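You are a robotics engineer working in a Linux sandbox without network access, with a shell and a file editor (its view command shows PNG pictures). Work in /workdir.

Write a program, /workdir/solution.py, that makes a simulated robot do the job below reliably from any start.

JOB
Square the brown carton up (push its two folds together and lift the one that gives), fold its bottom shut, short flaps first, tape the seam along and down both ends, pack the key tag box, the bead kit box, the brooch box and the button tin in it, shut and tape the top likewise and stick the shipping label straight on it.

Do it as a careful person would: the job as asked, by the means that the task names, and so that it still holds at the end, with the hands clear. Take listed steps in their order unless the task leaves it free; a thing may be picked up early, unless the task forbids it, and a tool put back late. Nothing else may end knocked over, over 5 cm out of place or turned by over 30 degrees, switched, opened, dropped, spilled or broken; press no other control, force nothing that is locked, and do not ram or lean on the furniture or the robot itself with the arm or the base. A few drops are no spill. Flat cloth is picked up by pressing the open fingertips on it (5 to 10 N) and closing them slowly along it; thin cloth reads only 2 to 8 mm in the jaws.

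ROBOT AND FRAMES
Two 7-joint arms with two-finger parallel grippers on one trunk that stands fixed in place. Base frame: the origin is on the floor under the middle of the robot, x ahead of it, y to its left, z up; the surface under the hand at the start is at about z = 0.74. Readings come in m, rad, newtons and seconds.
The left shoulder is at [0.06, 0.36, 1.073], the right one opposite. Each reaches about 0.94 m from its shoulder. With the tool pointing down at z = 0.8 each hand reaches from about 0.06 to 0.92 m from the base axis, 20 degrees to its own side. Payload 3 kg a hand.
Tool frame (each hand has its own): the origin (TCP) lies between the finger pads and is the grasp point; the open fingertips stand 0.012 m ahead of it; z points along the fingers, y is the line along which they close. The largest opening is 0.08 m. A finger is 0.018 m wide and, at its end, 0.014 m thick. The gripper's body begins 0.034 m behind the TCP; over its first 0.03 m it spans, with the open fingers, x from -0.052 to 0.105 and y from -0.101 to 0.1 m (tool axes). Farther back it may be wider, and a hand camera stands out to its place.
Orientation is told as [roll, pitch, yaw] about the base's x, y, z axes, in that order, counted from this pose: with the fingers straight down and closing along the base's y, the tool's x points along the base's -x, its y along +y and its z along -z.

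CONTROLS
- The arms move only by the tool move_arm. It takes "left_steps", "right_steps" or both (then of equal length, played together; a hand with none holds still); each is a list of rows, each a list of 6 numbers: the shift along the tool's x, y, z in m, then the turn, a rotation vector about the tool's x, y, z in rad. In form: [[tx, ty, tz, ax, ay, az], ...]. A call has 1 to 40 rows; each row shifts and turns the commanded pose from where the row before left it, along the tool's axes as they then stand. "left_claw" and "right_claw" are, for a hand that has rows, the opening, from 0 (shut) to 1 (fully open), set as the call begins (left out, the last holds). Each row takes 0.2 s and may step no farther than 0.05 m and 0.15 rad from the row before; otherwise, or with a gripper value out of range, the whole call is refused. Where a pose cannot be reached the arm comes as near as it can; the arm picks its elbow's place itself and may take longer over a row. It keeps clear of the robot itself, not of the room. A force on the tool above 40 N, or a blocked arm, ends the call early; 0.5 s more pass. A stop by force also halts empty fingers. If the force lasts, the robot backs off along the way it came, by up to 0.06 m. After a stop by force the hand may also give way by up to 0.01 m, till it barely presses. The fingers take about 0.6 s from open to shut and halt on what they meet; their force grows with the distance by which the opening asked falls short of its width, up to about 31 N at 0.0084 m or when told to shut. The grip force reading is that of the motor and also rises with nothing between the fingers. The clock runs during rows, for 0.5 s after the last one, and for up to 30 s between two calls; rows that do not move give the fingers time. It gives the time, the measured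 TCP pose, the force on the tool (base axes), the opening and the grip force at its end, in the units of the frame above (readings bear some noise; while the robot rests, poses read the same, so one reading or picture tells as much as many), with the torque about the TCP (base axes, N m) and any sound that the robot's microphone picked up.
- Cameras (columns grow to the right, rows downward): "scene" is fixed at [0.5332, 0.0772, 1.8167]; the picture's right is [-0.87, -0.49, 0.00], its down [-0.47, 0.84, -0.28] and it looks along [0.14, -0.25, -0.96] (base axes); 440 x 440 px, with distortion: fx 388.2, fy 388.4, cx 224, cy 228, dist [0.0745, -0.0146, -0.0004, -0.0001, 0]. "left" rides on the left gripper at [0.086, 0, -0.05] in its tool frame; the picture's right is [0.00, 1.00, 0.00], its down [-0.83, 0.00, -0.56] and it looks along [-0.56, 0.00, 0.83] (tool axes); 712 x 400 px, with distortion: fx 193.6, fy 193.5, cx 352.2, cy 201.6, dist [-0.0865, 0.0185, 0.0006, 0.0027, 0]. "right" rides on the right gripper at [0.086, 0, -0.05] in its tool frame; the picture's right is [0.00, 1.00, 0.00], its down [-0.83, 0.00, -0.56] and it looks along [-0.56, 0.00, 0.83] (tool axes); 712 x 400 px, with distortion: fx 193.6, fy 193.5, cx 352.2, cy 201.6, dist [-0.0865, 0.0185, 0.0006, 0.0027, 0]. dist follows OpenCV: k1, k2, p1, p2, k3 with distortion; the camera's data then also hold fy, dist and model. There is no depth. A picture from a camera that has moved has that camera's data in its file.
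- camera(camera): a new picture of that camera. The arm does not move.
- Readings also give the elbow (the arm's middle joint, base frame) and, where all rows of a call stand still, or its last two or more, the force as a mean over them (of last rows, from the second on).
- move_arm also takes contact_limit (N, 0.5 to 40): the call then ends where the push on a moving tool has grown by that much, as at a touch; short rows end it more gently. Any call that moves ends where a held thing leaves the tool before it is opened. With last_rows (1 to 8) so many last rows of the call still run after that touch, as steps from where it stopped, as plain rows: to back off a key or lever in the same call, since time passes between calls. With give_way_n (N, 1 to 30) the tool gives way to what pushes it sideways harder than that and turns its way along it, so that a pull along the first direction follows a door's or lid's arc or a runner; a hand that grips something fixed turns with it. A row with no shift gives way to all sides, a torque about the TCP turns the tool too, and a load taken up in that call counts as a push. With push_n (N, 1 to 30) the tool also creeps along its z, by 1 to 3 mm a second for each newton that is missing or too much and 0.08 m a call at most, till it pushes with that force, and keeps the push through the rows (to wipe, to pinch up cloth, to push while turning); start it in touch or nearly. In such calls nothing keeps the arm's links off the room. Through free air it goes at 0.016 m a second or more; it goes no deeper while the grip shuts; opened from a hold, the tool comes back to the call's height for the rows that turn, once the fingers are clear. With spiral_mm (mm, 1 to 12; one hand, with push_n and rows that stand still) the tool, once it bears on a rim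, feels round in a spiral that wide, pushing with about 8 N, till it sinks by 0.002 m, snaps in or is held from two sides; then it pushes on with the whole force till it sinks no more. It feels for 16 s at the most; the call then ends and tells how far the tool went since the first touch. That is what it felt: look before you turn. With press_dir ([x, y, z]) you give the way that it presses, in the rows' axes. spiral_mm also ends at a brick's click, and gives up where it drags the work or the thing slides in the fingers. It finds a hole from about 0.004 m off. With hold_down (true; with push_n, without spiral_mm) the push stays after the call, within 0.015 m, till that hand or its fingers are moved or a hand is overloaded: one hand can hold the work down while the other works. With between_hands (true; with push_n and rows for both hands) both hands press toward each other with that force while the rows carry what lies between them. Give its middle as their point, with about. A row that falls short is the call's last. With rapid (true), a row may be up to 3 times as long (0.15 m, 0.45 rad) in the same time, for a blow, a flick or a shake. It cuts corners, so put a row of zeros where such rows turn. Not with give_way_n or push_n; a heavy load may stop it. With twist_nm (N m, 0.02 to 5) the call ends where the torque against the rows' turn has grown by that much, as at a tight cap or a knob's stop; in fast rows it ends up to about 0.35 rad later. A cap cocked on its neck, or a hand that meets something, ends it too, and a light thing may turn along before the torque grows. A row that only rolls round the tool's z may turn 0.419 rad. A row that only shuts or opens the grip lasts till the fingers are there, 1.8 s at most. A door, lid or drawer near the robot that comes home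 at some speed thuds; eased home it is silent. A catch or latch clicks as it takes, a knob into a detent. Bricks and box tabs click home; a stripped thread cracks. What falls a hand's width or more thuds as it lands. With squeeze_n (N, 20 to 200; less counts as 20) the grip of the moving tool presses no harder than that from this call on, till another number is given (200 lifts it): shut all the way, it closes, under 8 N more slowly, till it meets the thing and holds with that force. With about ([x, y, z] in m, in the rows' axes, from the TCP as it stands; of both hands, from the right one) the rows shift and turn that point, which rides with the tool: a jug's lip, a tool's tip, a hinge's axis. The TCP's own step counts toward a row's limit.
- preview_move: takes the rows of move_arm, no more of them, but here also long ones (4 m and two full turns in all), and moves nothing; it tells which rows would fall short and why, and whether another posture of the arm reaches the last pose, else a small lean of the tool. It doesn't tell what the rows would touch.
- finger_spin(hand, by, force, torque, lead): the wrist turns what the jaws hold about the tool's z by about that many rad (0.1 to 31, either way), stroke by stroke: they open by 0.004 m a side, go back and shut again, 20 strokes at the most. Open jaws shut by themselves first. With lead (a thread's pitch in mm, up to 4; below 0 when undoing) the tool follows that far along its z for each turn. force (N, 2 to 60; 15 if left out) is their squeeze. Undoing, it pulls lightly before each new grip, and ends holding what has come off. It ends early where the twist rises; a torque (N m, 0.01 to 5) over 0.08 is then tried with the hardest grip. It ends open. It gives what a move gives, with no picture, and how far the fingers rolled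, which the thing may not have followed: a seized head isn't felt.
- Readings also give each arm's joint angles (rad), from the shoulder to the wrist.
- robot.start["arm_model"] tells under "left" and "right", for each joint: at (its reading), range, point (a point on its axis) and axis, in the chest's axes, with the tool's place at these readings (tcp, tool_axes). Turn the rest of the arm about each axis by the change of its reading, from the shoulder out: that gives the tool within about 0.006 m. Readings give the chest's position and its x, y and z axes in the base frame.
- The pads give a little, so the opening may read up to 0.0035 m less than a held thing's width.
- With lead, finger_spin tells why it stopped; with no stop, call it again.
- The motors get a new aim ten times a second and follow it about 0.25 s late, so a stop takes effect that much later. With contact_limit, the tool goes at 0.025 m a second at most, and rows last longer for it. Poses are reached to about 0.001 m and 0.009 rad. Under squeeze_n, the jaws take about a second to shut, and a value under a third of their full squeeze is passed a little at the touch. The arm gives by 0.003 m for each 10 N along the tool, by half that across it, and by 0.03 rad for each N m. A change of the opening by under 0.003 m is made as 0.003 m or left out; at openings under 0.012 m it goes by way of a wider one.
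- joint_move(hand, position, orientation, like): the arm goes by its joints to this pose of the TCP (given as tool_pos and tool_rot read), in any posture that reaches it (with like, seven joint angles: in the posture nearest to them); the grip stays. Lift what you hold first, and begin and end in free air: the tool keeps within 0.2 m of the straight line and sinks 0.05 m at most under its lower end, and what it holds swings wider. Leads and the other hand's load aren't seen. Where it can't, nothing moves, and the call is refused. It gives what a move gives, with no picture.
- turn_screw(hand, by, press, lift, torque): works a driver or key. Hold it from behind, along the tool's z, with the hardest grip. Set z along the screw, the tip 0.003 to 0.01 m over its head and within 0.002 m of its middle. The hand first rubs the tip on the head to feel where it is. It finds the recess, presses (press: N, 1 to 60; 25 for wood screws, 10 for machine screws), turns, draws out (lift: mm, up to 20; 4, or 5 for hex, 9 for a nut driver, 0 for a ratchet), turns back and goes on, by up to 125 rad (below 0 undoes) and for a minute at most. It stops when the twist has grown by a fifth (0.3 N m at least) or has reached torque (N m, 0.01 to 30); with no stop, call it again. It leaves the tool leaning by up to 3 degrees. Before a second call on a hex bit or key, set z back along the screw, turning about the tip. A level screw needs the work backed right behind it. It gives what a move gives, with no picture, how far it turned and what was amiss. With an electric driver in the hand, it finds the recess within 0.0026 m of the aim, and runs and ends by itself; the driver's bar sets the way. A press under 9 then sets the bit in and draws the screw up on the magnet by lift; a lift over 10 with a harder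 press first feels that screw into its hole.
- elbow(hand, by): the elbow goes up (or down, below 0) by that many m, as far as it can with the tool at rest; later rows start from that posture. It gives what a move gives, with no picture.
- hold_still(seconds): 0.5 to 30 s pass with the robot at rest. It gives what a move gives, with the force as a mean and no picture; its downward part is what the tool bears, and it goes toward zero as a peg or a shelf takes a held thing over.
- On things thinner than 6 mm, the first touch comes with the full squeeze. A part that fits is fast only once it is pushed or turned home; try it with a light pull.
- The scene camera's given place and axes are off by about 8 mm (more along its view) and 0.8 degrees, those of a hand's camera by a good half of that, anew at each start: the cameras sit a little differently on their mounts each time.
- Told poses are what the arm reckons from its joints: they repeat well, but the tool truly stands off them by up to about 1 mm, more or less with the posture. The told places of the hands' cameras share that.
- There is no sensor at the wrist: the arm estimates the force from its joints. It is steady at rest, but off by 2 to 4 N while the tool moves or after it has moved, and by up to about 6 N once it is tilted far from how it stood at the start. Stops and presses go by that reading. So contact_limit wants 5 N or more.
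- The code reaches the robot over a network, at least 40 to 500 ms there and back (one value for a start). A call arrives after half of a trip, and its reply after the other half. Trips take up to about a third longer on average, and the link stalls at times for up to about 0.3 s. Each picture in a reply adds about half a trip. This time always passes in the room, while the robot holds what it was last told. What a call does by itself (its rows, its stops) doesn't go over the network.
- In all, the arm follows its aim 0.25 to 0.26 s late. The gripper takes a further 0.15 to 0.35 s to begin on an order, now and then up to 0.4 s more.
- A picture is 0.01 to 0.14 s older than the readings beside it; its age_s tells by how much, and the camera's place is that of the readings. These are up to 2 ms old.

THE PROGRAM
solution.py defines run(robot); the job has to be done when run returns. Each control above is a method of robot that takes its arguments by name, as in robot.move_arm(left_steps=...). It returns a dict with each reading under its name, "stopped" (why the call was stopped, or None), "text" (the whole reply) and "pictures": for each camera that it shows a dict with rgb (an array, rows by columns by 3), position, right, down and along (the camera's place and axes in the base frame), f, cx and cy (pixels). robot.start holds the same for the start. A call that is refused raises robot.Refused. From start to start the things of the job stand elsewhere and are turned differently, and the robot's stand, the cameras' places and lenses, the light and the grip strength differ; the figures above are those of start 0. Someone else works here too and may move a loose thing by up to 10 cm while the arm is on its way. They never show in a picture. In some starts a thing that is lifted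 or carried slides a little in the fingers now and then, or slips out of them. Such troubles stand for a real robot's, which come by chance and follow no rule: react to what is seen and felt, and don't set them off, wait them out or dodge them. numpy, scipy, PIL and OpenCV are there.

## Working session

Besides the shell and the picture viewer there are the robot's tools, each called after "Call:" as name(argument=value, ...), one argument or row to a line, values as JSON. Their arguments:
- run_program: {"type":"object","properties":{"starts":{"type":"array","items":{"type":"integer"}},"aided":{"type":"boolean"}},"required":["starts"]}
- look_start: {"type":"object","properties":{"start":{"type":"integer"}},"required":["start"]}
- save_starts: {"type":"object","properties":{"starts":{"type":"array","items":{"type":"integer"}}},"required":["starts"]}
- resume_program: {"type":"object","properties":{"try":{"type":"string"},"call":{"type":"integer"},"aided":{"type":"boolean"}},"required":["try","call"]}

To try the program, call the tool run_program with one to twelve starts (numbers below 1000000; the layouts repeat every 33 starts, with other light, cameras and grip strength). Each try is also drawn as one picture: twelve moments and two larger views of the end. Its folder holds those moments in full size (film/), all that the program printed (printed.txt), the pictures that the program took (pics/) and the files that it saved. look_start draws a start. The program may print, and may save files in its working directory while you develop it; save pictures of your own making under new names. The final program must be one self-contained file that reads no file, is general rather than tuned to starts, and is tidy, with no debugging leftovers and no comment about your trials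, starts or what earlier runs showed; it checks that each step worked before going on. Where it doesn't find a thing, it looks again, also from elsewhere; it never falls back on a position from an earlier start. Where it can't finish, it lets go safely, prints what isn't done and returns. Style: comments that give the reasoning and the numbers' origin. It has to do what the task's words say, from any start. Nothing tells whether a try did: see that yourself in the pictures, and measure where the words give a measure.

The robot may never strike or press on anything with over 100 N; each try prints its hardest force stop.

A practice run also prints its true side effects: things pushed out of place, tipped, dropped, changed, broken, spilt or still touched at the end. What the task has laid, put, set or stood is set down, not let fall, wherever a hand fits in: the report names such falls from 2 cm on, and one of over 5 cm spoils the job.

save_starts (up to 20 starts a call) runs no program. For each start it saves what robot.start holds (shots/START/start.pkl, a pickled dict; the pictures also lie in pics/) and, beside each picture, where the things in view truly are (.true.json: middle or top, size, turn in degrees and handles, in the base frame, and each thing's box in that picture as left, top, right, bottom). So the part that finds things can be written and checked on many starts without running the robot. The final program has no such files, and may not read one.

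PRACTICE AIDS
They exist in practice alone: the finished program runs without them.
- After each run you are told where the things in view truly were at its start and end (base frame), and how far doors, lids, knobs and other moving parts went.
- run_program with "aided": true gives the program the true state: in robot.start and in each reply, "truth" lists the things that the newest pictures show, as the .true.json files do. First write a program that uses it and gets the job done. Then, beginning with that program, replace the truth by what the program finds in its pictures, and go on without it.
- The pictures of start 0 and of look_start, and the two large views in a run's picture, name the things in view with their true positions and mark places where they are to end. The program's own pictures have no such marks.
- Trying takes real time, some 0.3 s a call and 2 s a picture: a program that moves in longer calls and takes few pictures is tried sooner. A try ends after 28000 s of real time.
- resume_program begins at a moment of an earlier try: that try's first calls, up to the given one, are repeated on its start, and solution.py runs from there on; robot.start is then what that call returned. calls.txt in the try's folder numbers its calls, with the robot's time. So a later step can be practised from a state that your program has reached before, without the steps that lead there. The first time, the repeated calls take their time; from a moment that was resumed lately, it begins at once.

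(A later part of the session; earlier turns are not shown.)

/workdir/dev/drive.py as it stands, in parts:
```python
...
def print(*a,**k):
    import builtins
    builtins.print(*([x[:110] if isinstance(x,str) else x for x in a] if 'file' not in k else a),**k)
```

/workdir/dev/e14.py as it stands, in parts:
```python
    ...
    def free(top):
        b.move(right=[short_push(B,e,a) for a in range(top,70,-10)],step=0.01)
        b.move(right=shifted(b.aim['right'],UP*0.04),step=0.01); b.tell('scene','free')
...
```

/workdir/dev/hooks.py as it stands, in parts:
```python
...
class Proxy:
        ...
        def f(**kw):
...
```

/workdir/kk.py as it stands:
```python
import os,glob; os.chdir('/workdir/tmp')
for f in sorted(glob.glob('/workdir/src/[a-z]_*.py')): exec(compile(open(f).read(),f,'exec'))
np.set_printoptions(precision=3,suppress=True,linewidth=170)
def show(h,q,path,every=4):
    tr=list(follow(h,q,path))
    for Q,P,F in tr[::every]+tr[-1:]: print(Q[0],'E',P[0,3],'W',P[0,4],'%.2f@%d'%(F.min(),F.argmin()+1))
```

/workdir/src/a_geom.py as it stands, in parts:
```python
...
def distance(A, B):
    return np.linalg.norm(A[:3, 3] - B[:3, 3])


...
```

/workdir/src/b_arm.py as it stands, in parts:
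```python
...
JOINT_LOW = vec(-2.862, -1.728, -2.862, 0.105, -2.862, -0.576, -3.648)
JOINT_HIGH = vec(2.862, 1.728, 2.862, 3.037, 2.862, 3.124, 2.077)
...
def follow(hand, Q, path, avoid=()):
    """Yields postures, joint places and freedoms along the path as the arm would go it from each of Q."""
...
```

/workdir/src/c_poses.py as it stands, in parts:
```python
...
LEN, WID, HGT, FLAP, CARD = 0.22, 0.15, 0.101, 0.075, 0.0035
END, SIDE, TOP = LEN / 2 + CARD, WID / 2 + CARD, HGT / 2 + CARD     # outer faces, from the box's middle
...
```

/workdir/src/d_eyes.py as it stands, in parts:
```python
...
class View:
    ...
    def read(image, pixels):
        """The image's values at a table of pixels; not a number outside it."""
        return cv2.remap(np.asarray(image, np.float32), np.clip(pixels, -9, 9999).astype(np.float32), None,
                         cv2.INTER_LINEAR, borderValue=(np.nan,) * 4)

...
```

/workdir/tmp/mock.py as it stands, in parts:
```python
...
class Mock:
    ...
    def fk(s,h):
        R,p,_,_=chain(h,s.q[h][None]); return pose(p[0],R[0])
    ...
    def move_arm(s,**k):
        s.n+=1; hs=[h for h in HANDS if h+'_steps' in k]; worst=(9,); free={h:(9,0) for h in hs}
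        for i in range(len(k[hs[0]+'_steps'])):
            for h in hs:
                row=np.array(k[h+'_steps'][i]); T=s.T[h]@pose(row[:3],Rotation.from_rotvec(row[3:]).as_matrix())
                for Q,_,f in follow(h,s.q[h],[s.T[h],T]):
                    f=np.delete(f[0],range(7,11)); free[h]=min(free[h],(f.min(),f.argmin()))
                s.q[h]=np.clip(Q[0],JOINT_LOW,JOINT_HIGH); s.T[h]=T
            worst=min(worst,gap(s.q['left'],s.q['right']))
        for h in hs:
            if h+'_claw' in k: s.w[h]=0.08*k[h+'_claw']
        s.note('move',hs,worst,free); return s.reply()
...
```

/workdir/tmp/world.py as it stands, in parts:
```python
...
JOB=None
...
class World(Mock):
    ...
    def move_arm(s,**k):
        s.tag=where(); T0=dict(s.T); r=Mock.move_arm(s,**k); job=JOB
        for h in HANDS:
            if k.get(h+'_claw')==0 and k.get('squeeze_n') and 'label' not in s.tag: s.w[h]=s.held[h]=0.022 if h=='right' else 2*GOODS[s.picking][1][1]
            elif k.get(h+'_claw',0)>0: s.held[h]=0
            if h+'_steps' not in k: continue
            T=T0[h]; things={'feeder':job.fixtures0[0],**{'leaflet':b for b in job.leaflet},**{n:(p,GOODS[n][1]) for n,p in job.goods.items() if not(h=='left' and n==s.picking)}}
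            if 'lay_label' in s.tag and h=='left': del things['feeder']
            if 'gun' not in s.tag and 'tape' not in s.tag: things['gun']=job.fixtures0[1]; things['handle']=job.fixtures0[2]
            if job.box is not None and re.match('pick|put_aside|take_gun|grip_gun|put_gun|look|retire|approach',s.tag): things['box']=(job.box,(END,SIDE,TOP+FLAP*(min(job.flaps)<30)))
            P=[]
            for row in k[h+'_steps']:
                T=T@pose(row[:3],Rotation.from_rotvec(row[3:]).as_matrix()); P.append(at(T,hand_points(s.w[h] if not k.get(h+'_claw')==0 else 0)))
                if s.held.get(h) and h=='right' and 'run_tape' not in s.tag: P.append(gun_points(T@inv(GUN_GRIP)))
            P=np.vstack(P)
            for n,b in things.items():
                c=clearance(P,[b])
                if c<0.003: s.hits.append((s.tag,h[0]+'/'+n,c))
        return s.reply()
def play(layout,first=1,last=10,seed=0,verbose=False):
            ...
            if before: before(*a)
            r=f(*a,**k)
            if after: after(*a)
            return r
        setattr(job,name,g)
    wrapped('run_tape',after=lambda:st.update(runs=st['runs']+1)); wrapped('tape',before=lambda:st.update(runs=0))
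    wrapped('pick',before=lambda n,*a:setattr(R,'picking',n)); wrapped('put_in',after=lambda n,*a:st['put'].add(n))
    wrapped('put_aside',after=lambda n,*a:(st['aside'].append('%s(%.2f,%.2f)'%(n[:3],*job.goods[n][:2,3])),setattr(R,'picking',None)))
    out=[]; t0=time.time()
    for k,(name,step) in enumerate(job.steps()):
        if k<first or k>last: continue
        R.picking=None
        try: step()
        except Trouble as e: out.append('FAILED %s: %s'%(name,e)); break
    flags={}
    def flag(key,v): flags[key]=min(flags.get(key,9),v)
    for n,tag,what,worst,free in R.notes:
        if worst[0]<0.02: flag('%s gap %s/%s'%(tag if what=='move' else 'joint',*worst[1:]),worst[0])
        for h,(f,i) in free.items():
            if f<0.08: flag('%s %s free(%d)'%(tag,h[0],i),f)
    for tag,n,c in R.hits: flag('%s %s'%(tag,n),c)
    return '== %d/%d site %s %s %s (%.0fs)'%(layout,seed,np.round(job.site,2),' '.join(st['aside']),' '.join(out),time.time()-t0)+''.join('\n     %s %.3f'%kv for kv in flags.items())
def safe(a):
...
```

```bash
cd /workdir; cat tmp/w0.txt; pgrep -af world.py; for R in runs/117_start*; do echo "== $R $(grep -E 'mounts' $R/log.txt | sed 's/.*front/front/')"; grep -E "SEE|FAIL" $R/log.txt | sed 's/.*SEE#[0-9]* //; s/at \[[^]]*\]//' | tr '\n' '|' | cut -c1-330; echo; done
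```

```text
== 0/0 site [ 0.62 -0.18] but(0.63,0.24) bea(0.71,0.32) key(0.74,0.20) bro(0.59,0.34)  (26s)
     spin<tape r free(8) -1.706
     bend_near_flap<pack gap body/j6 0.000
     lay_label<stick_label gap body/cam -0.004
     look<seek r/box -0.025
== 1/0 site [ 0.58 -0.14] key(0.72,0.22) bro(0.66,0.32) bea(0.56,0.26)  (25s)
     approach<drag gap l6/j6 0.017
     drag<make_room gap l6/j6 0.014
     look<seek r free(8) -3.088
     joint gap body/j6 0.002
     bend_near_flap<pack gap body/j6 0.003
     put_in<pack l free(8) -87.417
     set_down<put_in l free(8) -72.823
     look<look_into_box l free(8) -90.938
     lay_label<stick_label gap body/cam -0.010
     look<seek r/box -0.025
== 2/0 site [ 0.62 -0.11] but(0.74,0.20) key(0.74,0.30) FAILED packing: the brooch box is out of reach (15s)
     bend_near_flap<pack gap body/j6 0.000
     look<seek r/box -0.025
== 3/0 site [ 0.58 -0.14] bea(0.66,0.28) key(0.48,0.34) but(0.78,0.32)  (71s)
     retire<bend_near_flap l free(8) -1.743
     look<seek l free(8) -2.493
     spin<tape l free(1) -0.113
     look<seek l free(1) 0.059
     lay_label<stick_label gap body/cam -0.010
     look<seek r/box -0.025
== 4/0 site [ 0.58 -0.14] but(0.63,0.22) key(0.51,0.26) bea(0.45,0.36) bro(0.72,0.20)  (70s)
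     spin<tape r free(8) -0.057
     run_tape<tape r free(5) 0.029
     look<seek l free(8) -0.570
     lay_label<stick_label gap body/cam -0.010
     retire<lay_label l free(8) -3.135
     look<seek r/box -0.025
== 5/0 site [ 0.62 -0.14] but(0.74,0.30) key(0.57,0.44) bea(0.76,0.40)  (23s)
     joint gap body/j6 0.008
     bend_near_flap<pack gap body/j6 0.008
     lay_label<stick_label gap body/cam -0.010
     look<seek r/box -0.025
== 6/0 site [ 0.58 -0.14] but(0.48,0.24) key(0.70,0.22) bro(0.58,0.26) bea(0.48,0.34)  (22s)
     spin<tape r free(8) -0.114
     look<seek r free(8) -4.369
     lay_label<stick_label gap body/cam -0.010
     look<seek r/box -0.025
== 7/0 site [ 0.58 -0.14] but(0.57,0.40) key(0.43,0.44)  (21s)
     spin<tape l free(5) -0.100
     spin<tape r free(8) -0.224
     look<seek l free(5) -0.144
     spin<tape l free(8) -3.385
     look<seek l free(8) -9.834
     lay_label<stick_label gap body/cam -0.008
     square_up l/feeder 0.002
     look<seek r/box -0.025
     roll<turn_over l/feeder 0.003
     pick<put_in l/feeder -0.000
== 8/0 site [ 0.56 -0.18] but(0.70,0.22) bea(0.47,0.24) key(0.43,0.34)  (21s)
     spin<turn_over r free(8) -1.265
     run_tape<tape r free(5) 0.037
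     spin<tape r free(8) -0.617
     look<seek r free(8) -0.644
     lay_label<stick_label gap body/cam -0.010
     look<seek r/box -0.025
== 9/0 site [ 0.58 -0.14] but(0.50,0.28) bea(0.52,0.38) bro(0.70,0.32)  (23s)
     approach<drag gap l6/j6 0.006
     drag<make_room gap l6/j6 0.006
     look<seek l free(8) -0.254
     run_tape<tape r free(5) 0.056
     lay_label<stick_label gap body/cam -0.010
     pick<put_aside l/feeder -0.003
     look<seek r/box -0.025
== 10/0 site [ 0.56 -0.16] but(0.76,0.18) key(0.62,0.26) bea(0.48,0.22) bro(0.74,0.28)  (23s)
     joint gap body/j6 0.000
     bend_near_flap<pack gap body/j6 0.002
     look<seek r free(8) -0.964
     lay_label<stick_label gap body/cam -0.010
     look<seek r/box -0.025
== 11/0 site [ 0.58 -0.14] but(0.43,0.38) bea(0.60,0.36) key(0.72,0.36) bro(0.53,0.44)  (23s)
     look<seek l free(8) -1.605
     take_gun<tape r free(5) -0.041
     run_tape<tape r free(6) -0.181
     run_tape<tape r free(4) -0.092
     put_gun<tape r free(5) -0.042
     spin<turn_over r free(8) -0.310
     run_tape<tape r free(5) -0.118
     look<seek r free(8) -0.400
     lay_label<stick_label gap body/cam -0.010
     look<seek r/box -0.025
== 12/0 site [ 0.58 -0.14] key(0.68,0.28) but(0.74,0.38)  (22s)
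     look<seek l free(8) -3.893
     bend_near_flap<pack gap body/j6 0.004
     lay_label<stick_label gap body/cam -0.008
     look<seek r/box -0.025
== 13/0 site [ 0.58 -0.16] but(0.64,0.24) bro(0.48,0.26) bea(0.74,0.24)  (22s)
     look<seek r free(8) -1.379
     spin<tape r free(8) -2.588
     lay_label<stick_label gap body/cam -0.010
     look<seek r/box -0.025
     pick<put_in l/feeder -0.011
== 14/0 site [ 0.56 -0.16] key(0.66,0.20) bea(0.54,0.24) but(0.66,0.30) bro(0.78,0.28)  (23s)
     drag<make_room gap l6/j6 0.009
     drag<make_room gap l7/crank -0.002
     look<seek gap l7/j6 0.014
     spin<tape r free(8) -0.707
     look<seek r free(8) -0.934
     lay_label<stick_label gap body/cam -0.010
     look<seek r/box -0.025
== 18/0 site [ 0.58 -0.14] bro(0.54,0.34) key(0.64,0.38) bea(0.52,0.44)  (23s)
     drag<make_room gap l6/j6 0.001
     look<seek gap body/crank -0.006
     spin<tape r free(8) -0.925
     run_tape<tape r free(1) 0.066
     run_tape<tape r free(5) 0.023
     look<seek r free(8) -1.261
     lay_label<stick_label gap body/cam -0.010
     drag<make_room l/feeder -0.004
     look<seek r/box -0.025
== 19/0 site [ 0.52 -0.2 ] but(0.78,0.12) bea(0.54,0.24) key(0.66,0.24) bro(0.78,0.22)  (23s)
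     joint gap body/j6 0.002
     bend_near_flap<pack gap body/j6 0.003
     lay_label<stick_label gap body/cam -0.010
     look<seek r/box -0.025
== 22/0 site [ 0.52 -0.24] bro(0.68,0.20) key(0.78,0.10) bea(0.52,0.24) but(0.78,0.20)  (23s)
     look<seek l free(8) -0.773
     spin<tape r free(8) -0.170
     look<seek r free(8) -0.079
     lay_label<stick_label gap body/cam -0.010
     look<seek r/box -0.025
== 24/0 site [ 0.58 -0.16] but(0.66,0.28) bea(0.54,0.34)  (21s)
     joint gap body/j6 0.000
     bend_near_flap<pack gap body/j6 0.002
     look<seek r free(8) -0.964
     lay_label<stick_label gap body/cam -0.008
     look<seek r/box -0.025
== 28/0 site [ 0.62 -0.11] but(0.72,0.26) bro(0.63,0.26) key(0.72,0.16) key(0.72,0.16) key(0.72,0.16) key(0.72,0.16) key(0.72,0.16) key(0.72,0.16) key(0.72,0.16) key(0.72,0.16) FAILED making room: the flat carton does not come to its place (6s)
== runs/117_start15 front 0.465 [1.005 -0.13 0.155]
flat  e 0.0 0.5 0.7 s0.88|good bead kit box  e 0.7 0.9 0.3 s0.73|good brooch box  e 0.8 0.7 0.2 s0.81|good key tag box  e 0.6 0.8 0.6 s0.84|good button tin  e 0.1 0.1 0.0 s1.00|gun  e 0.4 1.9 0.8 s0.67|label  e 0.0 1.5 0.1 s0.79|

== runs/117_start16 front 0.420 [1.03 -0.167 0.208]
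flat  e -0.7 0.1 0.5 s0.85|good bead kit box  e 0.7 -0.1 0.5 s0.71|good brooch box  e -0.2 0.8 0.1 s0.85|good key tag box  e 0.3 0.7 -0.1 s0.89|good button tin  e 1.0 -0.3 -0.0 s0.84|gun  e -1.1 1.0 0.8 s0.59|label  e 0.1 0.2 0.2 s0.77|

== runs/117_start17 front 0.420 [0.95 -0.177 0.158]
flat  e -1.5 1.1 0.1 s0.89|good bead kit box  e 0.3 0.7 -0.5 s0.56|good brooch box  e 0.7 1.4 0.8 s0.73|good key tag box  e -0.3 1.2 -0.3 s0.79|good button tin  e -0.5 0.7 0.0 s0.97|gun  e -2.6 2.5 0.6 s0.64|label  e -0.1 0.9 0.2 s0.76|

== runs/117_start20 front 0.420 [0.95 -0.23 0.21]
flat  e -0.8 -0.5 0.3 s0.83|good bead kit box  e -1.1 -1.4 0.3 s0.68|good brooch box  e -1.1 -0.5 0.6 s0.71|good key tag box  e -0.6 -1.5 0.5 s0.64|good button tin  e -0.3 -1.4 -0.0 s0.77|gun  e -0.4 0.9 1.1 s0.68|label  e -1.9 -0.2 0.2 s0.73|

== runs/117_start21 front 0.515 [1.045 -0.26 0.105]
flat  e -1.8 -0.3 0.2 s0.83|good bead kit box  e -0.3 -0.5 -0.6 s0.64|good brooch box  e 0.9 -0.8 -0.5 s0.71|good key tag box  e -1.0 0.0 0.5 s0.46|good button tin  e -1.6 -1.3 -0.0 s1.00|gun  s0.60|label  e -2.0 -1.6 0.1 s0.73|

== runs/117_start23 front 0.420 [0.865 -0.13 0.205]
flat  e -0.6 1.7 0.1 s0.81|good bead kit box  e 0.6 1.5 0.2 s0.78|good brooch box  e 0.4 1.6 1.8 s0.76|good key tag box  e 1.0 0.4 -0.1 s0.79|good button tin  e 0.6 0.4 0.0 s1.00|gun  e -0.6 1.3 1.2 s0.64|label  e -0.2 1.1 -0.2 s0.83|

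== runs/117_start25 front 0.515 [1.05 -0.33 0.21]
flat  e -0.6 1.3 0.1 s0.90|good bead kit box  e 1.5 1.2 -0.6 s0.80|good brooch box  e 1.1 1.3 -0.5 s0.81|good key tag box  e 1.0 1.2 -0.1 s0.87|good button tin  e 0.1 1.6 -0.0 s1.00|gun  s0.71|label  e 0.5 1.5 -0.1 s0.81|

== runs/117_start26 front 0.470 [0.95 -0.422 0.213]
flat  e -1.1 0.1 -0.2 s0.80|good bead kit box  e 2.2 -1.4 0.4 s0.82|good brooch box  e 2.7 -1.1 0.3 s0.90|good key tag box  e 1.2 -0.3 -0.1 s0.89|good button tin  e 0.6 -1.3 0.0 s1.00|gun  s0.70|label  e -0.2 -1.0 -0.8 s0.80|

== runs/117_start27 front 0.375 [0.92 -0.047 0.213]
flat  e -1.0 -0.1 0.4 s0.87|good bead kit box  e -0.1 1.1 0.3 s0.88|good brooch box  e 0.1 1.7 0.1 s0.90|good key tag box  e -0.1 0.9 -0.5 s0.88|good button tin  e -0.2 0.1 -0.0 s0.94|gun  e -1.6 0.1 1.4 s0.70|label  e -1.4 1.0 -0.2 s0.67|

== runs/117_start29 front 0.465 [1.005 -0.107 0.208]
flat  e -1.4 -1.0 0.0 s0.66|good bead kit box  e -1.2 0.5 -0.3 s0.80|good brooch box  e -1.5 1.1 0.2 s0.78|good key tag box  e -1.2 0.9 0.4 s0.83|good button tin  e -1.7 0.7 0.0 s1.00|gun  e -0.2 0.5 0.5 s0.73|label  e -2.2 1.6 0.4 s0.65|

== runs/117_start30 front 0.425 [0.955 -0.145 0.17]
flat  e 0.3 -0.9 0.9 s0.83|good bead kit box  e -0.6 1.1 0.2 s0.92|good brooch box  e -0.6 1.0 -0.3 s0.98|good key tag box  e -0.3 -0.2 -0.0 s0.97|good button tin  e -0.3 0.3 0.0 s0.95|gun  e 0.3 -0.2 1.2 s0.62|label  e -0.3 1.1 0.1 s0.68|

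== runs/117_start31 front 0.425 [0.97 -0.32 0.21]
flat  e -1.2 -0.2 0.3 s0.86|good bead kit box  e -1.3 -1.8 -0.5 s0.78|good brooch box  e -1.9 -1.4 0.3 s0.91|good key tag box  e -1.0 -1.6 0.5 s0.85|good button tin  e -1.0 -1.8 -0.0 s0.79|gun  e -1.2 -0.3 1.5 s0.70|label  e -1.8 -0.5 0.6 s0.76|
```

```bash
cd /workdir; for f in $(grep -l "left the tool" runs/*/log.txt); do echo "== $f"; grep -n -B3 "left the tool" $f | grep -vE "SEE|TRUTH|--" | cut -c1-150; done | tail -90
```

```text
154-#153 t366  R [0.548 -0.037 1.016] F[-0.2 0.9 -1.3] w0.0000 
155-#154 t368  R [0.543 0.016 0.961] F[-1 -0.7 0.2] w0.0445 
156-#155 t371  R [0.544 -0.004 0.914] F[0.8 -0.8 5.6] w0.0445 
157:#156 t373  R [0.544 -0.005 0.912] F[0.6 -1.5 1.4] w0.0118 >> stopped in row 1 (right hand): the held thing left the tool; the commanded pose is no
238-#239 t578  R [0.568 -0.156 1.103] F[1.9 1.4 1.8] w0.0220 >> heard: rip, rip
239-#240 t581  R [0.614 -0.217 1.201] F[-0.3 1.3 -3.9] w0.0220 >> heard: snap
240-  INHAND#241 after [0.4 0.3 0.1] tilt 90 told 90.0
241:#242 t585  R [0.734 -0.397 1.076] F[-0.4 1.4 0.2] w0.0000 >> stopped in row 11 (right hand): the held thing left the tool; the commanded pose is n
== runs/111_start18/log.txt
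199-#201 t438  R [0.604 -0.478 0.771] F[-2.4 -0.5 3.2] w0.0499 
200-#202 t440  R [0.603 -0.478 0.77] F[0 -0.3 3.9] w0.0221 
201-#203 t442  R [0.604 -0.478 0.8] F[-1.1 1.4 -3.6] w0.0215 
202:#204 t443  R [0.603 -0.478 0.89] F[-0.7 0.9 -0.6] w0.0000 >> stopped in row 4 (right hand): the held thing left the tool; the commanded pose is no
268-  INHAND#269 after [-0.5 0.8 -1] tilt 90 told 90.0
269-#270 t579  R [0.64 -0.446 1.063] F[-1.3 0.5 -2.7] w0.0221 
270-#271 t581  R [0.603 -0.479 1.039] F[-0.5 1.8 -2.2] w0.0221 
271:#272 t584  R [0.604 -0.478 0.854] F[-0.1 -0.6 1.1] w0.0000 >> heard: thud | stopped in row 10 (right hand): the held thing left the tool; the comm
366-#369 t770  R [0.729 -0.321 0.941] F[4.9 -4.4 -1.5] w0.0221 
367-#370 t772  R [0.728 -0.321 0.941] F[5.2 -5.7 -3.4] w0.0221 
368-#371 t774  R [0.727 -0.32 0.988] F[3.1 -4.9 -4.9] w0.0221 >> heard: rip, rip
369:#372 t776  R [0.729 -0.318 1.014] F[-0.4 2 0] w0.0000 >> heard: snap | stopped in row 5 (right hand): the held thing left the tool; the commanded 
== runs/112_start13/log.txt
106-#358 t858  R [0.61 -0.584 0.77] F[-0.6 0.4 3.2] w0.0802 
107-#359 t859  R [0.609 -0.584 0.77] F[0 1.5 1.4] w0.0220 
108-#360 t861  R [0.609 -0.584 0.799] F[0.5 0.9 -5.2] w0.0220 
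109:#361 t863  R [0.607 -0.583 0.888] F[-0.4 1 -1.7] w0.0000 >> stopped in row 4 (right hand): the held thing left the tool; the commanded pose is now
== runs/113_start13/log.txt
193-#449 t1075  R [0.594 -0.575 0.769] F[-1.3 1.7 3.7] w0.0220 
194-#450 t1076  R [0.593 -0.575 0.799] F[-0.7 -0.1 -4.6] w0.0220 
195-#451 t1085  R [0.756 -0.37 1.075] F[-0.1 -0.4 -4.1] w0.0220 
196:#452 t1090  R [0.694 -0.293 1.086] F[-0.6 1.8 0.4] w0.0000 >> heard: rip, snap | stopped in row 18 (right hand): the held thing left the tool; the
217-#473 t1141  R [0.754 -0.385 0.834] F[-1.5 1.4 0] w0.0802 
218-#474 t1143  R [0.754 -0.386 0.834] F[-2.7 1.6 -1] w0.0543 
219-#475 t1145  R [0.754 -0.386 0.864] F[-0.2 1.2 -3.9] w0.0543 
220:#476 t1154  R [0.671 -0.506 0.948] F[-0.9 2.1 0.5] w0.0232 >> heard: thud | stopped in row 40 (right hand): the held thing left the tool; the comm
448-#716 t1739  R [0.798 -0.401 0.832] F[-1.5 1.7 1.3] w0.0798 
449-#717 t1741  R [0.798 -0.401 0.833] F[-1 -0.1 0.6] w0.0505 
450-#718 t1743  R [0.798 -0.402 0.862] F[-3 0.7 -5.4] w0.0505 
451:#719 t1747  R [0.644 -0.505 1.026] F[-1 0.8 -0.4] w0.0403 >> heard: thud | stopped in row 19 (right hand): the held thing left the tool; the comma
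477-#747 t1811  R [0.632 -0.488 0.826] F[-1.3 1.6 0.1] w0.0802 
478-#748 t1813  R [0.632 -0.488 0.826] F[-2 1.3 -0.9] w0.0505 
479-#749 t1815  R [0.632 -0.488 0.856] F[-1.8 0.8 -5.5] w0.0505 
480:#750 t1818  R [0.632 -0.488 1.085] F[-1.5 1 -0.8] w0.0217 >> heard: thud | stopped in row 11 (right hand): the held thing left the tool; the comma
== runs/115_start1/log.txt
117-#115 t285  R [0.621 -0.177 1.015] F[-0.4 -0.4 -0.3] w0.0000 
118-#116 t288  R [0.624 -0.23 0.962] F[1.2 -1 1.6] w0.0442 
119-#117 t291  R [0.624 -0.209 0.914] F[-0.8 -1.3 7] w0.0443 
120:#118 t292  R [0.623 -0.21 0.911] F[0.8 -0.8 3.5] w0.0088 >> stopped in row 1 (right hand): the held thing left the tool; the commanded pose is now
131-#130 t325  R [0.605 -0.029 1.015] F[-0.4 -1.3 -0.5] w0.0000 
132-#131 t327  R [0.599 0.024 0.961] F[0.5 -0.9 1.4] w0.0439 
133-#132 t330  R [0.602 0.003 0.914] F[1.1 -2.6 8.8] w0.0441 
134:#133 t332  R [0.602 0.003 0.911] F[0.8 -2.8 3.1] w0.0123 >> stopped in row 1 (right hand): the held thing left the tool; the commanded pose is now
== runs/115_start18/log.txt
536-#531 t1175  R [0.581 -0.169 0.942] F[-2.5 -0.3 -1] w0.0000 
537-#532 t1177  R [0.577 -0.221 0.889] F[-2.7 -1.1 0.4] w0.0442 
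538-#533 t1180  R [0.579 -0.201 0.842] F[-1.8 0.8 8.1] w0.0442 
539:#534 t1182  R [0.579 -0.201 0.839] F[-0.8 0.3 1.1] w0.0122 >> stopped in row 1 (right hand): the held thing left the tool; the commanded pose is n
602-#599 t1325  R [0.603 -0.475 0.77] F[-3.3 -0.2 4.1] w0.0796 
603-#600 t1326  R [0.604 -0.475 0.77] F[-0.9 -1.4 1.5] w0.0221 
604-#601 t1328  R [0.604 -0.475 0.8] F[-0.7 -1.6 0.9] w0.0249 
605:#602 t1329  R [0.603 -0.476 0.859] F[-2 0.8 1] w0.0000 >> stopped in row 3 (right hand): the held thing left the tool; the commanded pose is now t
747-#749 t1640  R [0.603 -0.476 0.771] F[-2.2 1 2.4] w0.0800 
748-#750 t1642  R [0.604 -0.476 0.77] F[0.8 -0.9 4.9] w0.0221 
749-#751 t1643  R [0.603 -0.476 0.799] F[-1.4 0 -3.5] w0.0221 
750:#752 t1652  R [0.739 -0.37 1.055] F[-1.9 1.4 2.7] w0.0000 >> stopped in row 40 (right hand): the held thing left the tool; the commanded pose is n
1001-#1023 t2170  R [0.655 -0.427 0.768] F[-0.6 4.7 16.4] w0.0800 
1002-#1024 t2171  R [0.657 -0.429 0.768] F[3.1 2.9 13.8] w0.0223 
1003-#1025 t2173  R [0.653 -0.431 0.79] F[-2.9 0.4 -7.6] w0.0222 
1004:#1026 t2176  R [0.629 -0.443 0.879] F[-1.6 0.4 -2.5] w0.0000 >> stopped in row 13 (right hand): the held thing left the tool; the commanded pose 
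1060-#1086 t2299  R [0.709 -0.527 0.825] F[-1.8 1.1 2.5] w0.0796 
1061-#1087 t2301  R [0.709 -0.527 0.825] F[-1.4 -0.8 2.9] w0.0539 
1062-#1088 t2302  R [0.709 -0.527 0.855] F[0.4 0.5 -4.7] w0.0539 
1063:#1089 t2307  R [0.649 -0.467 0.88] F[0.3 -0.7 0] w0.0000 >> stopped in row 22 (right hand): the held thing left the tool; the commanded pose is n
== runs/115_start28/log.txt
187-#182 t298  L [0.724 0.16 0.792] F[-0.3 -0.4 0.1] w0.0610 
188-#183 t300  L [0.724 0.16 0.762] F[0.4 0.4 0.5] w0.0610 
189-#184 t301  L [0.724 0.16 0.762] F[-0.5 -0.8 0.7] w0.0443 
190:#185 t303  L [0.724 0.16 0.822] F[-0.1 -0.3 -1] w0.0373 >> stopped in row 4 (left hand): the held thing left the tool; the commanded pose is now t
209-#203 t330  L [0.723 0.161 0.792] F[0.3 -0.6 1.2] w0.0610 
210-#204 t332  L [0.723 0.16 0.762] F[-1.3 -1.2 0.6] w0.0610 
211-#205 t333  L [0.723 0.16 0.762] F[-1.3 -0.9 0.5] w0.0443 
212:#206 t335  L [0.724 0.16 0.822] F[0.4 -1.1 0.6] w0.0302 >> stopped in row 4 (left hand): the held thing left the tool; the commanded pose is now t
389-#381 t606  L [0.724 0.16 0.792] F[0.9 0 -0.2] w0.0610 
390-#382 t607  L [0.724 0.16 0.762] F[0.6 -1.7 0.5] w0.0610 
391-#383 t609  L [0.724 0.16 0.762] F[1 -1.7 0.3] w0.0443 
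392:#384 t610  L [0.724 0.16 0.822] F[1.3 0.2 0.7] w0.0311 >> stopped in row 4 (left hand): the held thing left the tool; the commanded pose is now th
444-#435 t689  L [0.724 0.16 0.792] F[0.3 -1.2 1.5] w0.0608 
445-#436 t691  L [0.724 0.16 0.762] F[1.9 -0.2 0.4] w0.0608 
446-#437 t692  L [0.724 0.16 0.762] F[1.8 0.1 0.3] w0.0443 
447:#438 t694  L [0.723 0.16 0.822] F[0.4 -2.2 0.4] w0.0375 >> stopped in row 4 (left hand): the held thing left the tool; the commanded pose is now t
```

```bash
cd /workdir/tmp; cat > g3.py <<'E'
import sys; a=sys.argv[1:]; sys.argv=['x']
exec(open('/workdir/tmp/world.py').read().split("if __name__")[0])
import io,contextlib
buf=io.StringIO()
with contextlib.redirect_stdout(buf): r=play(int(a[0]),1,int(a[1]),int(a[2]) if len(a)>2 else 0,True)
L=buf.getvalue().split('\n'); tags={n:t for n,t,*_ in JOB.robot.notes}
for i,l in enumerate(L):
    if re.search(r'f-\d',l):
        for m in L[i-2:i+2]: print(tags.get(int(m.split()[0][1:])) if m else '',m[:230])
        print()
E
python3 g3.py 0 10 & python3 g3.py 7 10 > g3b.txt; wait; cat g3b.txt
```

```text
spin<tape #180 move L [ 0.686 -0.008  0.896] q[-0.45  1.17  1.15  1.65 -0.77  0.7  -1.46] f0.50(8) R [ 0.553 -0.206  0.91 ] q[-0.76  0.31  1.08  2.34 -0.66  0.7  -0.17] f0.70(3) gap 0.152 l7/j6
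spin<tape #181 move L [0.694 0.005 0.896] q[-0.47  1.18  1.16  1.64 -0.76  0.72 -1.49] f0.55(1) R [ 0.545 -0.219  0.91 ] q[-0.82  0.27  1.11  2.39 -0.62  0.67 -0.21] f0.65(3) gap 0.175 cam/cam
spin<tape #182 move L [0.697 0.009 0.966] q[-0.51  1.1   1.25  1.63 -0.7   0.82 -1.48] f0.55(1) R [ 0.542 -0.223  0.98 ] q[-1.02 -0.16  1.32  2.39  0.04  0.73 -0.7 ] f-1.71(8) gap 0.192 cam/cam
look<seek #183 move R [ 0.542 -0.223  1.1  ] q[-0.8  -0.39  1.02  2.22  0.24  1.07 -0.88] f0.19(8) gap 0.203 cam/cam

spin<tape #163 move L [0.335 0.38  1.16 ] q[-0.52 -1.05  0.15  2.7   0.48  1.44 -1.46] f0.34(3) gap 0.467 j6/j6
spin<tape #164 joint L [0.418 0.082 1.1  ] q[ 0.15 -0.13  0.63  2.11  2.85 -0.68 -3.16] f9.00(0) gap 0.155 j6/j6
spin<tape #165 move L [0.436 0.058 0.966] q[ 0.25  0.15  0.73  2.31  2.08 -0.5  -2.28] f-0.10(5) R [ 0.598 -0.157  0.98 ] q[ 2.22 -0.52 -1.79  2.15 -0.71  0.83 -1.38] f0.64(0) gap 0.084 j6/j6
spin<tape #166 move L [0.436 0.058 0.896] q[ 0.42  0.28  0.59  2.49  1.47 -0.48 -1.63] f0.08(5) R [ 0.598 -0.157  0.91 ] q[ 2.38 -0.6  -2.    2.17 -0.86  0.72 -1.29] f0.48(0) gap 0.086 j6/j6

spin<tape #168 move L [0.586 0.052 0.896] q[-0.42  0.56  0.9   2.18  0.21  0.37 -2.08] f0.08(5) R [ 0.453 -0.146  0.91 ] q[ 1.88 -0.09 -1.38  2.57 -0.42  0.6  -0.12] f0.46(3) gap 0.089 j6/j6
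spin<tape #169 move L [0.594 0.065 0.896] q[-0.44  0.57  0.9   2.17  0.21  0.39 -2.1 ] f0.86(3) R [ 0.445 -0.159  0.91 ] q[ 1.78 -0.18 -1.3   2.61 -0.56  0.62 -0.04] f0.43(3) gap 0.147 j6/l7
spin<tape #170 move L [0.597 0.069 0.966] q[-0.56  0.43  1.01  2.15  0.28  0.54 -2.09] f0.87(3) R [ 0.442 -0.163  0.98 ] q[ 1.57 -0.45 -1.05  2.56 -0.69  0.92  0.04] f-0.22(8) gap 0.163 j6/l7
look<seek #171 move R [ 0.415 -0.2    1.18 ] q[ 1.36 -1.05 -0.73  2.5  -0.61  1.21 -0.01] f0.48(3) gap 0.173 j6/l7

spin<turn_over #239 move L [0.51  0.091 0.966] q[ 0.11  0.24  0.25  2.07 -2.59 -0.42  1.43] f0.16(5) R [ 0.525 -0.187  0.98 ] q[ 1.7  -0.29 -1.33  2.43 -0.54  0.73 -0.86] f0.40(8) gap 0.192 cam/cam
look<seek #240 move R [ 0.415 -0.2    1.18 ] q[ 1.17 -0.93 -0.63  2.52 -0.44  1.11 -0.15] f0.51(3) gap 0.203 cam/cam
look<seek #241 move L [0.51  0.091 1.1  ] q[ 0.24  0.1   0.17  1.86 -2.79 -0.58  1.73] f-0.14(5) gap 0.240 body/fing
look<seek #242 joint L [0.415 0.1   1.18 ] q[ 1.72 -0.97 -0.84  2.39 -0.75  1.19  0.25] f9.00(0) gap 0.177 body/body

spin<tape #465 move L [0.436 0.058 0.823] q[-1.65 -0.5   2.43  2.68 -0.01 -0.4  -0.08] f0.18(5) R [ 0.598 -0.157  0.836] q[-0.75  0.9   1.11  2.12 -1.23  0.79 -1.09] f0.83(1) gap 0.190 cam/cam
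spin<tape #466 move L [0.445 0.046 0.823] q[-1.66 -0.51  2.45  2.64 -0.01 -0.37 -0.07] f0.18(5) R [ 0.589 -0.145  0.836] q[-0.74  0.89  1.12  2.14 -1.24  0.79 -1.05] f0.83(1) gap 0.160 cam/cam
spin<tape #467 move L [0.586 0.052 0.823] q[-2.66 -0.93  2.85  1.48 -2.06 -0.58  0.44] f-0.34(8) R [ 0.453 -0.146  0.836] q[-0.74  0.53  1.17  2.5  -1.11  0.7   0.36] f0.54(3) gap 0.160 cam/cam
spin<tape #468 move L [0.594 0.065 0.823] q[-2.72 -0.94  2.86  1.44 -2.12 -0.58  0.47] f-1.75(8) R [ 0.445 -0.159  0.836] q[-0.79  0.5   1.19  2.54 -1.12  0.67  0.35] f0.50(3) gap 0.213 cam/cam

spin<tape #466 move L [0.445 0.046 0.823] q[-1.66 -0.51  2.45  2.64 -0.01 -0.37 -0.07] f0.18(5) R [ 0.589 -0.145  0.836] q[-0.74  0.89  1.12  2.14 -1.24  0.79 -1.05] f0.83(1) gap 0.160 cam/cam
spin<tape #467 move L [0.586 0.052 0.823] q[-2.66 -0.93  2.85  1.48 -2.06 -0.58  0.44] f-0.34(8) R [ 0.453 -0.146  0.836] q[-0.74  0.53  1.17  2.5  -1.11  0.7   0.36] f0.54(3) gap 0.160 cam/cam
spin<tape #468 move L [0.594 0.065 0.823] q[-2.72 -0.94  2.86  1.44 -2.12 -0.58  0.47] f-1.75(8) R [ 0.445 -0.159  0.836] q[-0.79  0.5   1.19  2.54 -1.12  0.67  0.35] f0.50(3) gap 0.213 cam/cam
spin<tape #469 move L [0.597 0.069 0.893] q[-2.74 -0.82  2.86  1.43 -2.25 -0.58  0.6 ] f-3.39(8) R [ 0.442 -0.163  0.906] q[-1.2   0.44  1.65  2.58 -0.89  0.77  0.18] f0.45(3) gap 0.247 cam/cam

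spin<tape #467 move L [0.586 0.052 0.823] q[-2.66 -0.93  2.85  1.48 -2.06 -0.58  0.44] f-0.34(8) R [ 0.453 -0.146  0.836] q[-0.74  0.53  1.17  2.5  -1.11  0.7   0.36] f0.54(3) gap 0.160 cam/cam
spin<tape #468 move L [0.594 0.065 0.823] q[-2.72 -0.94  2.86  1.44 -2.12 -0.58  0.47] f-1.75(8) R [ 0.445 -0.159  0.836] q[-0.79  0.5   1.19  2.54 -1.12  0.67  0.35] f0.50(3) gap 0.213 cam/cam
spin<tape #469 move L [0.597 0.069 0.893] q[-2.74 -0.82  2.86  1.43 -2.25 -0.58  0.6 ] f-3.39(8) R [ 0.442 -0.163  0.906] q[-1.2   0.44  1.65  2.58 -0.89  0.77  0.18] f0.45(3) gap 0.247 cam/cam
look<seek #470 move R [ 0.415 -0.2    1.107] q[-1.74  1.12  2.25  2.65 -0.81  1.11  0.07] f0.39(3) gap 0.239 elbow/body

spin<tape #469 move L [0.597 0.069 0.893] q[-2.74 -0.82  2.86  1.43 -2.25 -0.58  0.6 ] f-3.39(8) R [ 0.442 -0.163  0.906] q[-1.2   0.44  1.65  2.58 -0.89  0.77  0.18] f0.45(3) gap 0.247 cam/cam
look<seek #470 move R [ 0.415 -0.2    1.107] q[-1.74  1.12  2.25  2.65 -0.81  1.11  0.07] f0.39(3) gap 0.239 elbow/body
look<seek #471 move L [0.597 0.069 1.1  ] q[-2.71 -0.65  2.86  1.12 -2.45 -0.58  0.99] f-9.83(8) gap 0.296 elbow/body
look<seek #472 joint L [0.415 0.1   1.107] q[-1.32  1.1   2.13  2.52 -0.99  1.15  0.37] f9.00(0) gap 0.177 body/body

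spin<tape #496 move L [0.433 0.062 0.893] q[-0.73  0.34  1.31  2.55 -1.77  0.42  1.13] f0.48(3) R [ 0.601 -0.161  0.906] q[-0.73  0.58  1.09  2.17 -0.82  0.69 -1.31] f0.86(3) gap 0.192 cam/cam
look<seek #497 move R [ 0.517 -0.233  1.107] q[-1.74  0.68  2.06  2.32 -0.31  1.05 -1.03] f0.72(3) gap 0.204 cam/cam
look<seek #498 move L [0.433 0.062 1.1  ] q[-1.46  0.7   2.26  2.54 -1.13  0.88  0.49] f-6.52(8) gap 0.226 body/body
look<seek #499 joint L [0.415 0.1   1.107] q[-1.32  1.1   2.13  2.52 -0.99  1.15  0.37] f9.00(0) gap 0.269 body/body
```

```bash
cd /workdir/tmp; python3 - <<'E'
s=open('mock.py').read()
s=s.replace("f=np.delete(f[0],range(7,11)); free[h]=min(free[h],(f.min(),f.argmin()))","f=f[0,:7]; free[h]=min(free[h],(f.min(),f.argmin()))")
s=s.replace("""        for h in hs:
            if h+'_claw' in k: s.w""","""        for h in hs:
            for _ in range(3): Q,_,f=list(follow(h,s.q[h],[s.T[h]]*2))[-1]; s.q[h]=np.clip(Q[0],JOINT_LOW,JOINT_HIGH)
            if distance(s.fk(h),s.T[h])>0.004: free[h]=(-distance(s.fk(h),s.T[h]),9)
            if h+'_claw' in k: s.w""")
open('mock.py','w').write(s)
s=open('world.py').read()
s=s.replace("if worst[0]<0.02: flag(","if worst[0]<(0.02 if 'lay_label' not in tag else -0.011): flag(")
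s=s.replace("re.match('pick|put_aside|take_gun|grip_gun|put_gun|look|retire|approach',s.tag)","re.match('pick|put_aside|take_gun|grip_gun|put_gun|look|retire|approach',s.tag) and T[2,3]>job.box[2,3]+TOP+FLAP or job.box is not None and re.match('pick|put_aside|take_gun|grip_gun|put_gun',s.tag)")
s=s.replace("        except Trouble as e: out.append('FAILED %s: %s'%(name,e)); break\n","        except Trouble as e: out.append('FAILED %s: %s'%(name,e)); break\n        if k==first: site=job.site\n")
s=s.replace("out=[]; t0=time.time()","out=[]; t0=time.time(); site=job.site")
s=s.replace("(layout,seed,np.round(job.site,2),","(layout,seed,np.round(site,2),")
open('world.py','w').write(s)
E
python3 world.py 1 1 0 | cut -c1-170
```

```text
== 0/0 site [ 0.62 -0.11] but(0.63,0.24) bea(0.71,0.32) key(0.74,0.20) bro(0.59,0.34)  (4s)
== 1/0 site [ 0.6 -0.1] key(0.72,0.22) bro(0.66,0.32) bea(0.56,0.26)  (3s)
     approach<drag gap l6/j6 0.017
     drag<make_room gap l6/j6 0.014
== 2/0 site [ 0.62 -0.11] but(0.74,0.20) key(0.74,0.30)  (3s)
== 3/0 site [ 0.57 -0.07] bea(0.66,0.28) key(0.48,0.34) but(0.78,0.32)  (4s)
== 4/0 site [ 0.54 -0.1 ] but(0.63,0.22) key(0.51,0.26) bea(0.45,0.36) bro(0.72,0.20)  (4s)
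== 5/0 site [ 0.62 -0.02] but(0.74,0.30) key(0.57,0.44) bea(0.76,0.40)  (4s)
== 6/0 site [ 0.59 -0.11] but(0.48,0.24) key(0.70,0.22) bro(0.58,0.26) bea(0.48,0.34)  (4s)
== 7/0 site [ 0.52 -0.05] but(0.57,0.40) key(0.43,0.44)  (3s)
== 8/0 site [ 0.54 -0.11] but(0.70,0.22) bea(0.47,0.24) key(0.43,0.34)  (4s)
== 9/0 site [ 0.57 -0.09] but(0.50,0.28) bea(0.52,0.38) bro(0.70,0.32)  (4s)
     approach<drag gap l6/j6 0.006
     drag<make_room gap l6/j6 0.006
     pick<put_aside l/feeder -0.003
== 10/0 site [ 0.61 -0.1 ] but(0.76,0.18) key(0.62,0.26) bea(0.48,0.22) bro(0.74,0.28)  (5s)
== 11/0 site [0.5  0.02] but(0.43,0.38) bea(0.60,0.36) key(0.72,0.36) bro(0.53,0.44)  (5s)
== 12/0 site [ 0.62 -0.08] key(0.68,0.28) but(0.74,0.38)  (3s)
== 13/0 site [ 0.55 -0.11] but(0.64,0.24) bro(0.48,0.26) bea(0.74,0.24)  (3s)
== 14/0 site [ 0.55 -0.12] key(0.66,0.20) bea(0.54,0.24) but(0.66,0.30) bro(0.78,0.28)  (4s)
     drag<make_room gap l6/j6 0.009
     drag<make_room gap l7/crank -0.002
     look<seek gap l7/j6 0.014
== 15/0 site [ 0.62 -0.11] bea(0.56,0.24) key(0.56,0.34) but(0.78,0.30)  (4s)
== 16/0 site [ 0.59 -0.11] bea(0.68,0.24) key(0.64,0.34) bro(0.76,0.34)  (3s)
     pick<put_aside l/feeder 0.001
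== 17/0 site [ 0.52 -0.19] key(0.52,0.26) bea(0.48,0.36)  (3s)
== 18/0 site [ 0.55 -0.09] bro(0.54,0.34) key(0.64,0.38) bea(0.52,0.44)  (4s)
     drag<make_room gap l6/j6 0.001
     look<seek gap body/crank -0.006
     drag<make_room l/feeder -0.004
== 19/0 site [ 0.6  -0.11] but(0.78,0.12) bea(0.54,0.24) key(0.66,0.24) bro(0.78,0.22)  (4s)
== 20/0 site [ 0.55 -0.11] but(0.64,0.22) bro(0.74,0.28) bea(0.64,0.32)  (3s)
== 21/0 site [ 0.62 -0.11] but(0.69,0.34) key(0.57,0.32)  (3s)
== 22/0 site [ 0.58 -0.11] bro(0.68,0.20) key(0.78,0.10) bea(0.52,0.24) but(0.78,0.20)  (5s)
== 23/0 site [ 0.51 -0.12] bea(0.52,0.40) but(0.78,0.32)  (3s)
     drag<make_room gap l6/j6 0.003
     look<seek gap l7/j6 0.014
== 24/0 site [ 0.61 -0.1 ] but(0.66,0.28) bea(0.54,0.34)  (3s)
== 25/0 site [ 0.62 -0.11] but(0.78,0.18) bro(0.69,0.26) bea(0.59,0.24) key(0.78,0.28)  (4s)
== 26/0 site [ 0.62 -0.11] bro(0.72,0.20) key(0.55,0.26) bea(0.66,0.30) but(0.78,0.30)  (5s)
== 27/0 site [ 0.51 -0.04] key(0.53,0.42) but(0.68,0.36)  (3s)
== 28/0 site [ 0.62 -0.11] but(0.72,0.26) bro(0.63,0.26) key(0.72,0.16) key(0.72,0.16) key(0.72,0.16) key(0.72,0.16) key(0.72,0.16) key(0.72,0.16) key(0.72,0.16) key(0.72
== 29/0 site [ 0.56 -0.11] but(0.74,0.26) key(0.54,0.30) bea(0.66,0.36)  (4s)
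== 30/0 site [ 0.59 -0.11] but(0.68,0.22) key(0.56,0.32) bro(0.78,0.22)  (4s)
== 31/0 site [ 0.56 -0.11] but(0.50,0.24) bro(0.66,0.20) key(0.60,0.30) bea(0.76,0.22)  (4s)
```

```bash
cd /workdir; for f in runs/11[0-5]*/log.txt; do grep -H -E "FAILED" $f | grep -v Slipped | cut -c6-215; done | tail -30; sed -n '/on_feeder/,+0p' runs/115_start3/log.txt;  grep -B7 -A3 "FAILED labelling" runs/11[0-5]*/log.txt | cut -c6-260 | head -30
```

```text
111_start13/log.txt:FAILED taping the bottom Hindered('the right hand fell short') arrive:309 < move:290 < approach:1064 < take_gun:1494 < tape:1457
111_start18/log.txt:FAILED taping the bottom Hindered('the right hand fell short') arrive:309 < move:290 < approach:1064 < take_gun:1494 < tape:1457
111_start18/log.txt:FAILED taping the bottom Hindered('the right hand fell short') arrive:309 < move:290 < approach:1064 < take_gun:1494 < tape:1457
111_start18/log.txt:FAILED taping the bottom Hindered('the right hand fell short') arrive:309 < move:290 < approach:1064 < take_gun:1494 < tape:1457
112_start13/log.txt:FAILED fetch Trouble('the tape gun is not in the hand') grip_gun:1550 < fetch_gun:1603 < recover:1961
112_start13/log.txt:FAILED fetch Trouble('stopped in row 16 (right hand): the force on the tool passed its limit at 47 N (the readings are from after the arrive:307 < move:290 < rake:1639 < fetch_gun:1599 < rec
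112_start13/log.txt:FAILED fetch Trouble('stopped in row 16 (right hand): the force on the tool passed its limit at 55 N (the readings are from after the arrive:307 < move:290 < rake:1639 < fetch_gun:1599 < rec
112_start13/log.txt:FAILED fetch Trouble('stopped in row 16 (right hand): the force on the tool passed its limit at 47 N (the readings are from after the arrive:307 < move:290 < rake:1639 < fetch_gun:1599 < rec
113_start13/log.txt:FAILED fetch Trouble('stopped in row 3 (right hand): the arm was blocked (hand on something outside); the commanded pose is now the m arrive:307 < move:290 < fetch_gun:1606 < recover:1964
113_start13/log.txt:FAILED fetch Trouble('stopped in row 4 (right hand): the arm was blocked (hand on something outside); the commanded pose is now the m arrive:307 < move:290 < fetch_gun:1606 < recover:1964
114_start18/log.txt:FAILED fetch Trouble('the tape gun is not to be seen') locate_gun:1622 < fetch_gun:1595 < recover:1976
114_start18/log.txt:FAILED fetch Trouble('the tape gun is not to be seen') locate_gun:1622 < fetch_gun:1595 < recover:1976
114_start18/log.txt:FAILED fetch Trouble('the tape gun is not to be seen') locate_gun:1622 < fetch_gun:1595 < recover:1976
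114_start18/log.txt:FAILED fetch Trouble('the tape gun is not to be seen') locate_gun:1622 < fetch_gun:1595 < recover:1976
114_start18/log.txt:FAILED fetch Trouble('the tape gun is not to be seen') locate_gun:1622 < fetch_gun:1595 < recover:1976
115_start1/log.txt:FAILED packing Hindered('the left hand fell short') arrive:309 < move:290 < put_in:1731 < pack:1696 < watched:1964
115_start18/log.txt:FAILED making room Trouble('stopped in row 15 (left hand): the force on the tool passed its limit at 40 N (the readings are from after the  arrive:307 < move:290 < put_aside:1338 < make_room
115_start18/log.txt:FAILED squaring the carton up Trouble('stopped in row 3 (right hand): the force on the tool passed its limit at 40 N (the readings are from after the  arrive:307 < move:290 < square_up:1374 
115_start18/log.txt:FAILED taping the top Trouble('stopped in row 5 (right hand): the force on the tool passed its limit at 53 N (the readings are from after the  arrive:307 < move:290 < grip_gun:1553 < fetch_g
115_start18/log.txt:FAILED labelling Trouble('stopped in row 1 (left hand): the force on the tool passed its limit at 40 N (the readings are from after the s arrive:307 < move:290 < grip:318 < lay_label:1778 < 
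115_start2/log.txt:FAILED packing Hindered('the left hand fell short') arrive:309 < move:290 < bend_near_flap:1676 < pack:1689 < watched:1964
115_start2/log.txt:FAILED packing Trouble('the brooch box is out of reach') plan:1302 < approach:1114 < pick:1304 < put_in:1730 < pack:1696
115_start2/log.txt:FAILED packing Trouble('the brooch box is out of reach') plan:1302 < approach:1114 < pick:1304 < put_in:1730 < pack:1696
115_start24/log.txt:FAILED packing Hindered('the left arm finds no way') swing:327 < prepare:360 < bend_near_flap:1675 < pack:1689 < watched:1964
115_start24/log.txt:FAILED packing Hindered('the left arm finds no way') swing:327 < prepare:360 < bend_near_flap:1675 < pack:1689 < watched:1964
115_start24/log.txt:FAILED packing Hindered('the left arm finds no way') swing:327 < prepare:360 < bend_near_flap:1675 < pack:1689 < watched:1964
115_start28/log.txt:FAILED making room Trouble('the flat carton does not come to its place') make_room:1228 < watched:1964
115_start28/log.txt:FAILED making room Trouble('the flat carton does not come to its place') make_room:1228 < watched:1964
115_start28/log.txt:FAILED making room Trouble('the flat carton does not come to its place') make_room:1228 < watched:1964
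115_start3/log.txt:FAILED folding the top Trouble('stopped in row 2 (right hand): the force on the tool passed its limit at 40 N (the readings are from after the  arrive:307 < move:290 < stroke:1451 < fold:1442
  CHECK#725 on_feeder False 0.49
115_start18/log.txt-#1239 t2623  R [0.395 -0.57 1.16] F[-0.6 -0.4 0.4] w0.0800 
115_start18/log.txt-#1240 t2626  L [0.659 0.138 1.1] F[0.8 -1.9 -2] w0.0800 
115_start18/log.txt-#1241 t2628  L [0.659 0.138 0.952] F[1.1 -1.8 -0.6] w0.0800 
115_start18/log.txt-  SEE#1242 label at [0.76 0.139 -0.265] e -0.2 -0.7 -0.3 s0.95
115_start18/log.txt-#1243 t2630  L [0.66 0.14 0.873] F[2.1 -1.2 -0.4] w0.0499 
115_start18/log.txt-#1244 t2633  L [0.712 0.139 0.832] F[-1 -3.3 -1.2] w0.0499 
115_start18/log.txt-#1245 t2634  L [0.716 0.14 0.837] F[0 -1.9 -2.3] w0.0004 >> stopped in row 1 (left hand): the force on the tool passed its limit at 40 N (the readings are from after the stop); the commanded pose is now the measured one
115_start18/log.txt:FAILED labelling Trouble('stopped in row 1 (left hand): the force on the tool passed its limit at 40 N (the readings are from after the s arrive:307 < move:290 < grip:318 < lay_label:1778 < stick_label:1756
115_start18/log.txt-  TRUTH#1246  btf=90 bw=90 ftf=90 ltf=90 lw=90 rtf=90 rw=90 carton [0.629, -0.079, 0.792] yaw -39.0 tilt 90
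115_start18/log.txt-#1247 t2636  L [0.716 0.14 0.837] F[0.7 -3.2 -2.9] w0.0144 
115_start18/log.txt-#1248 t2638  L [0.694 0.139 0.916] F[1 -2.1 -4.5] w0.0144 
```

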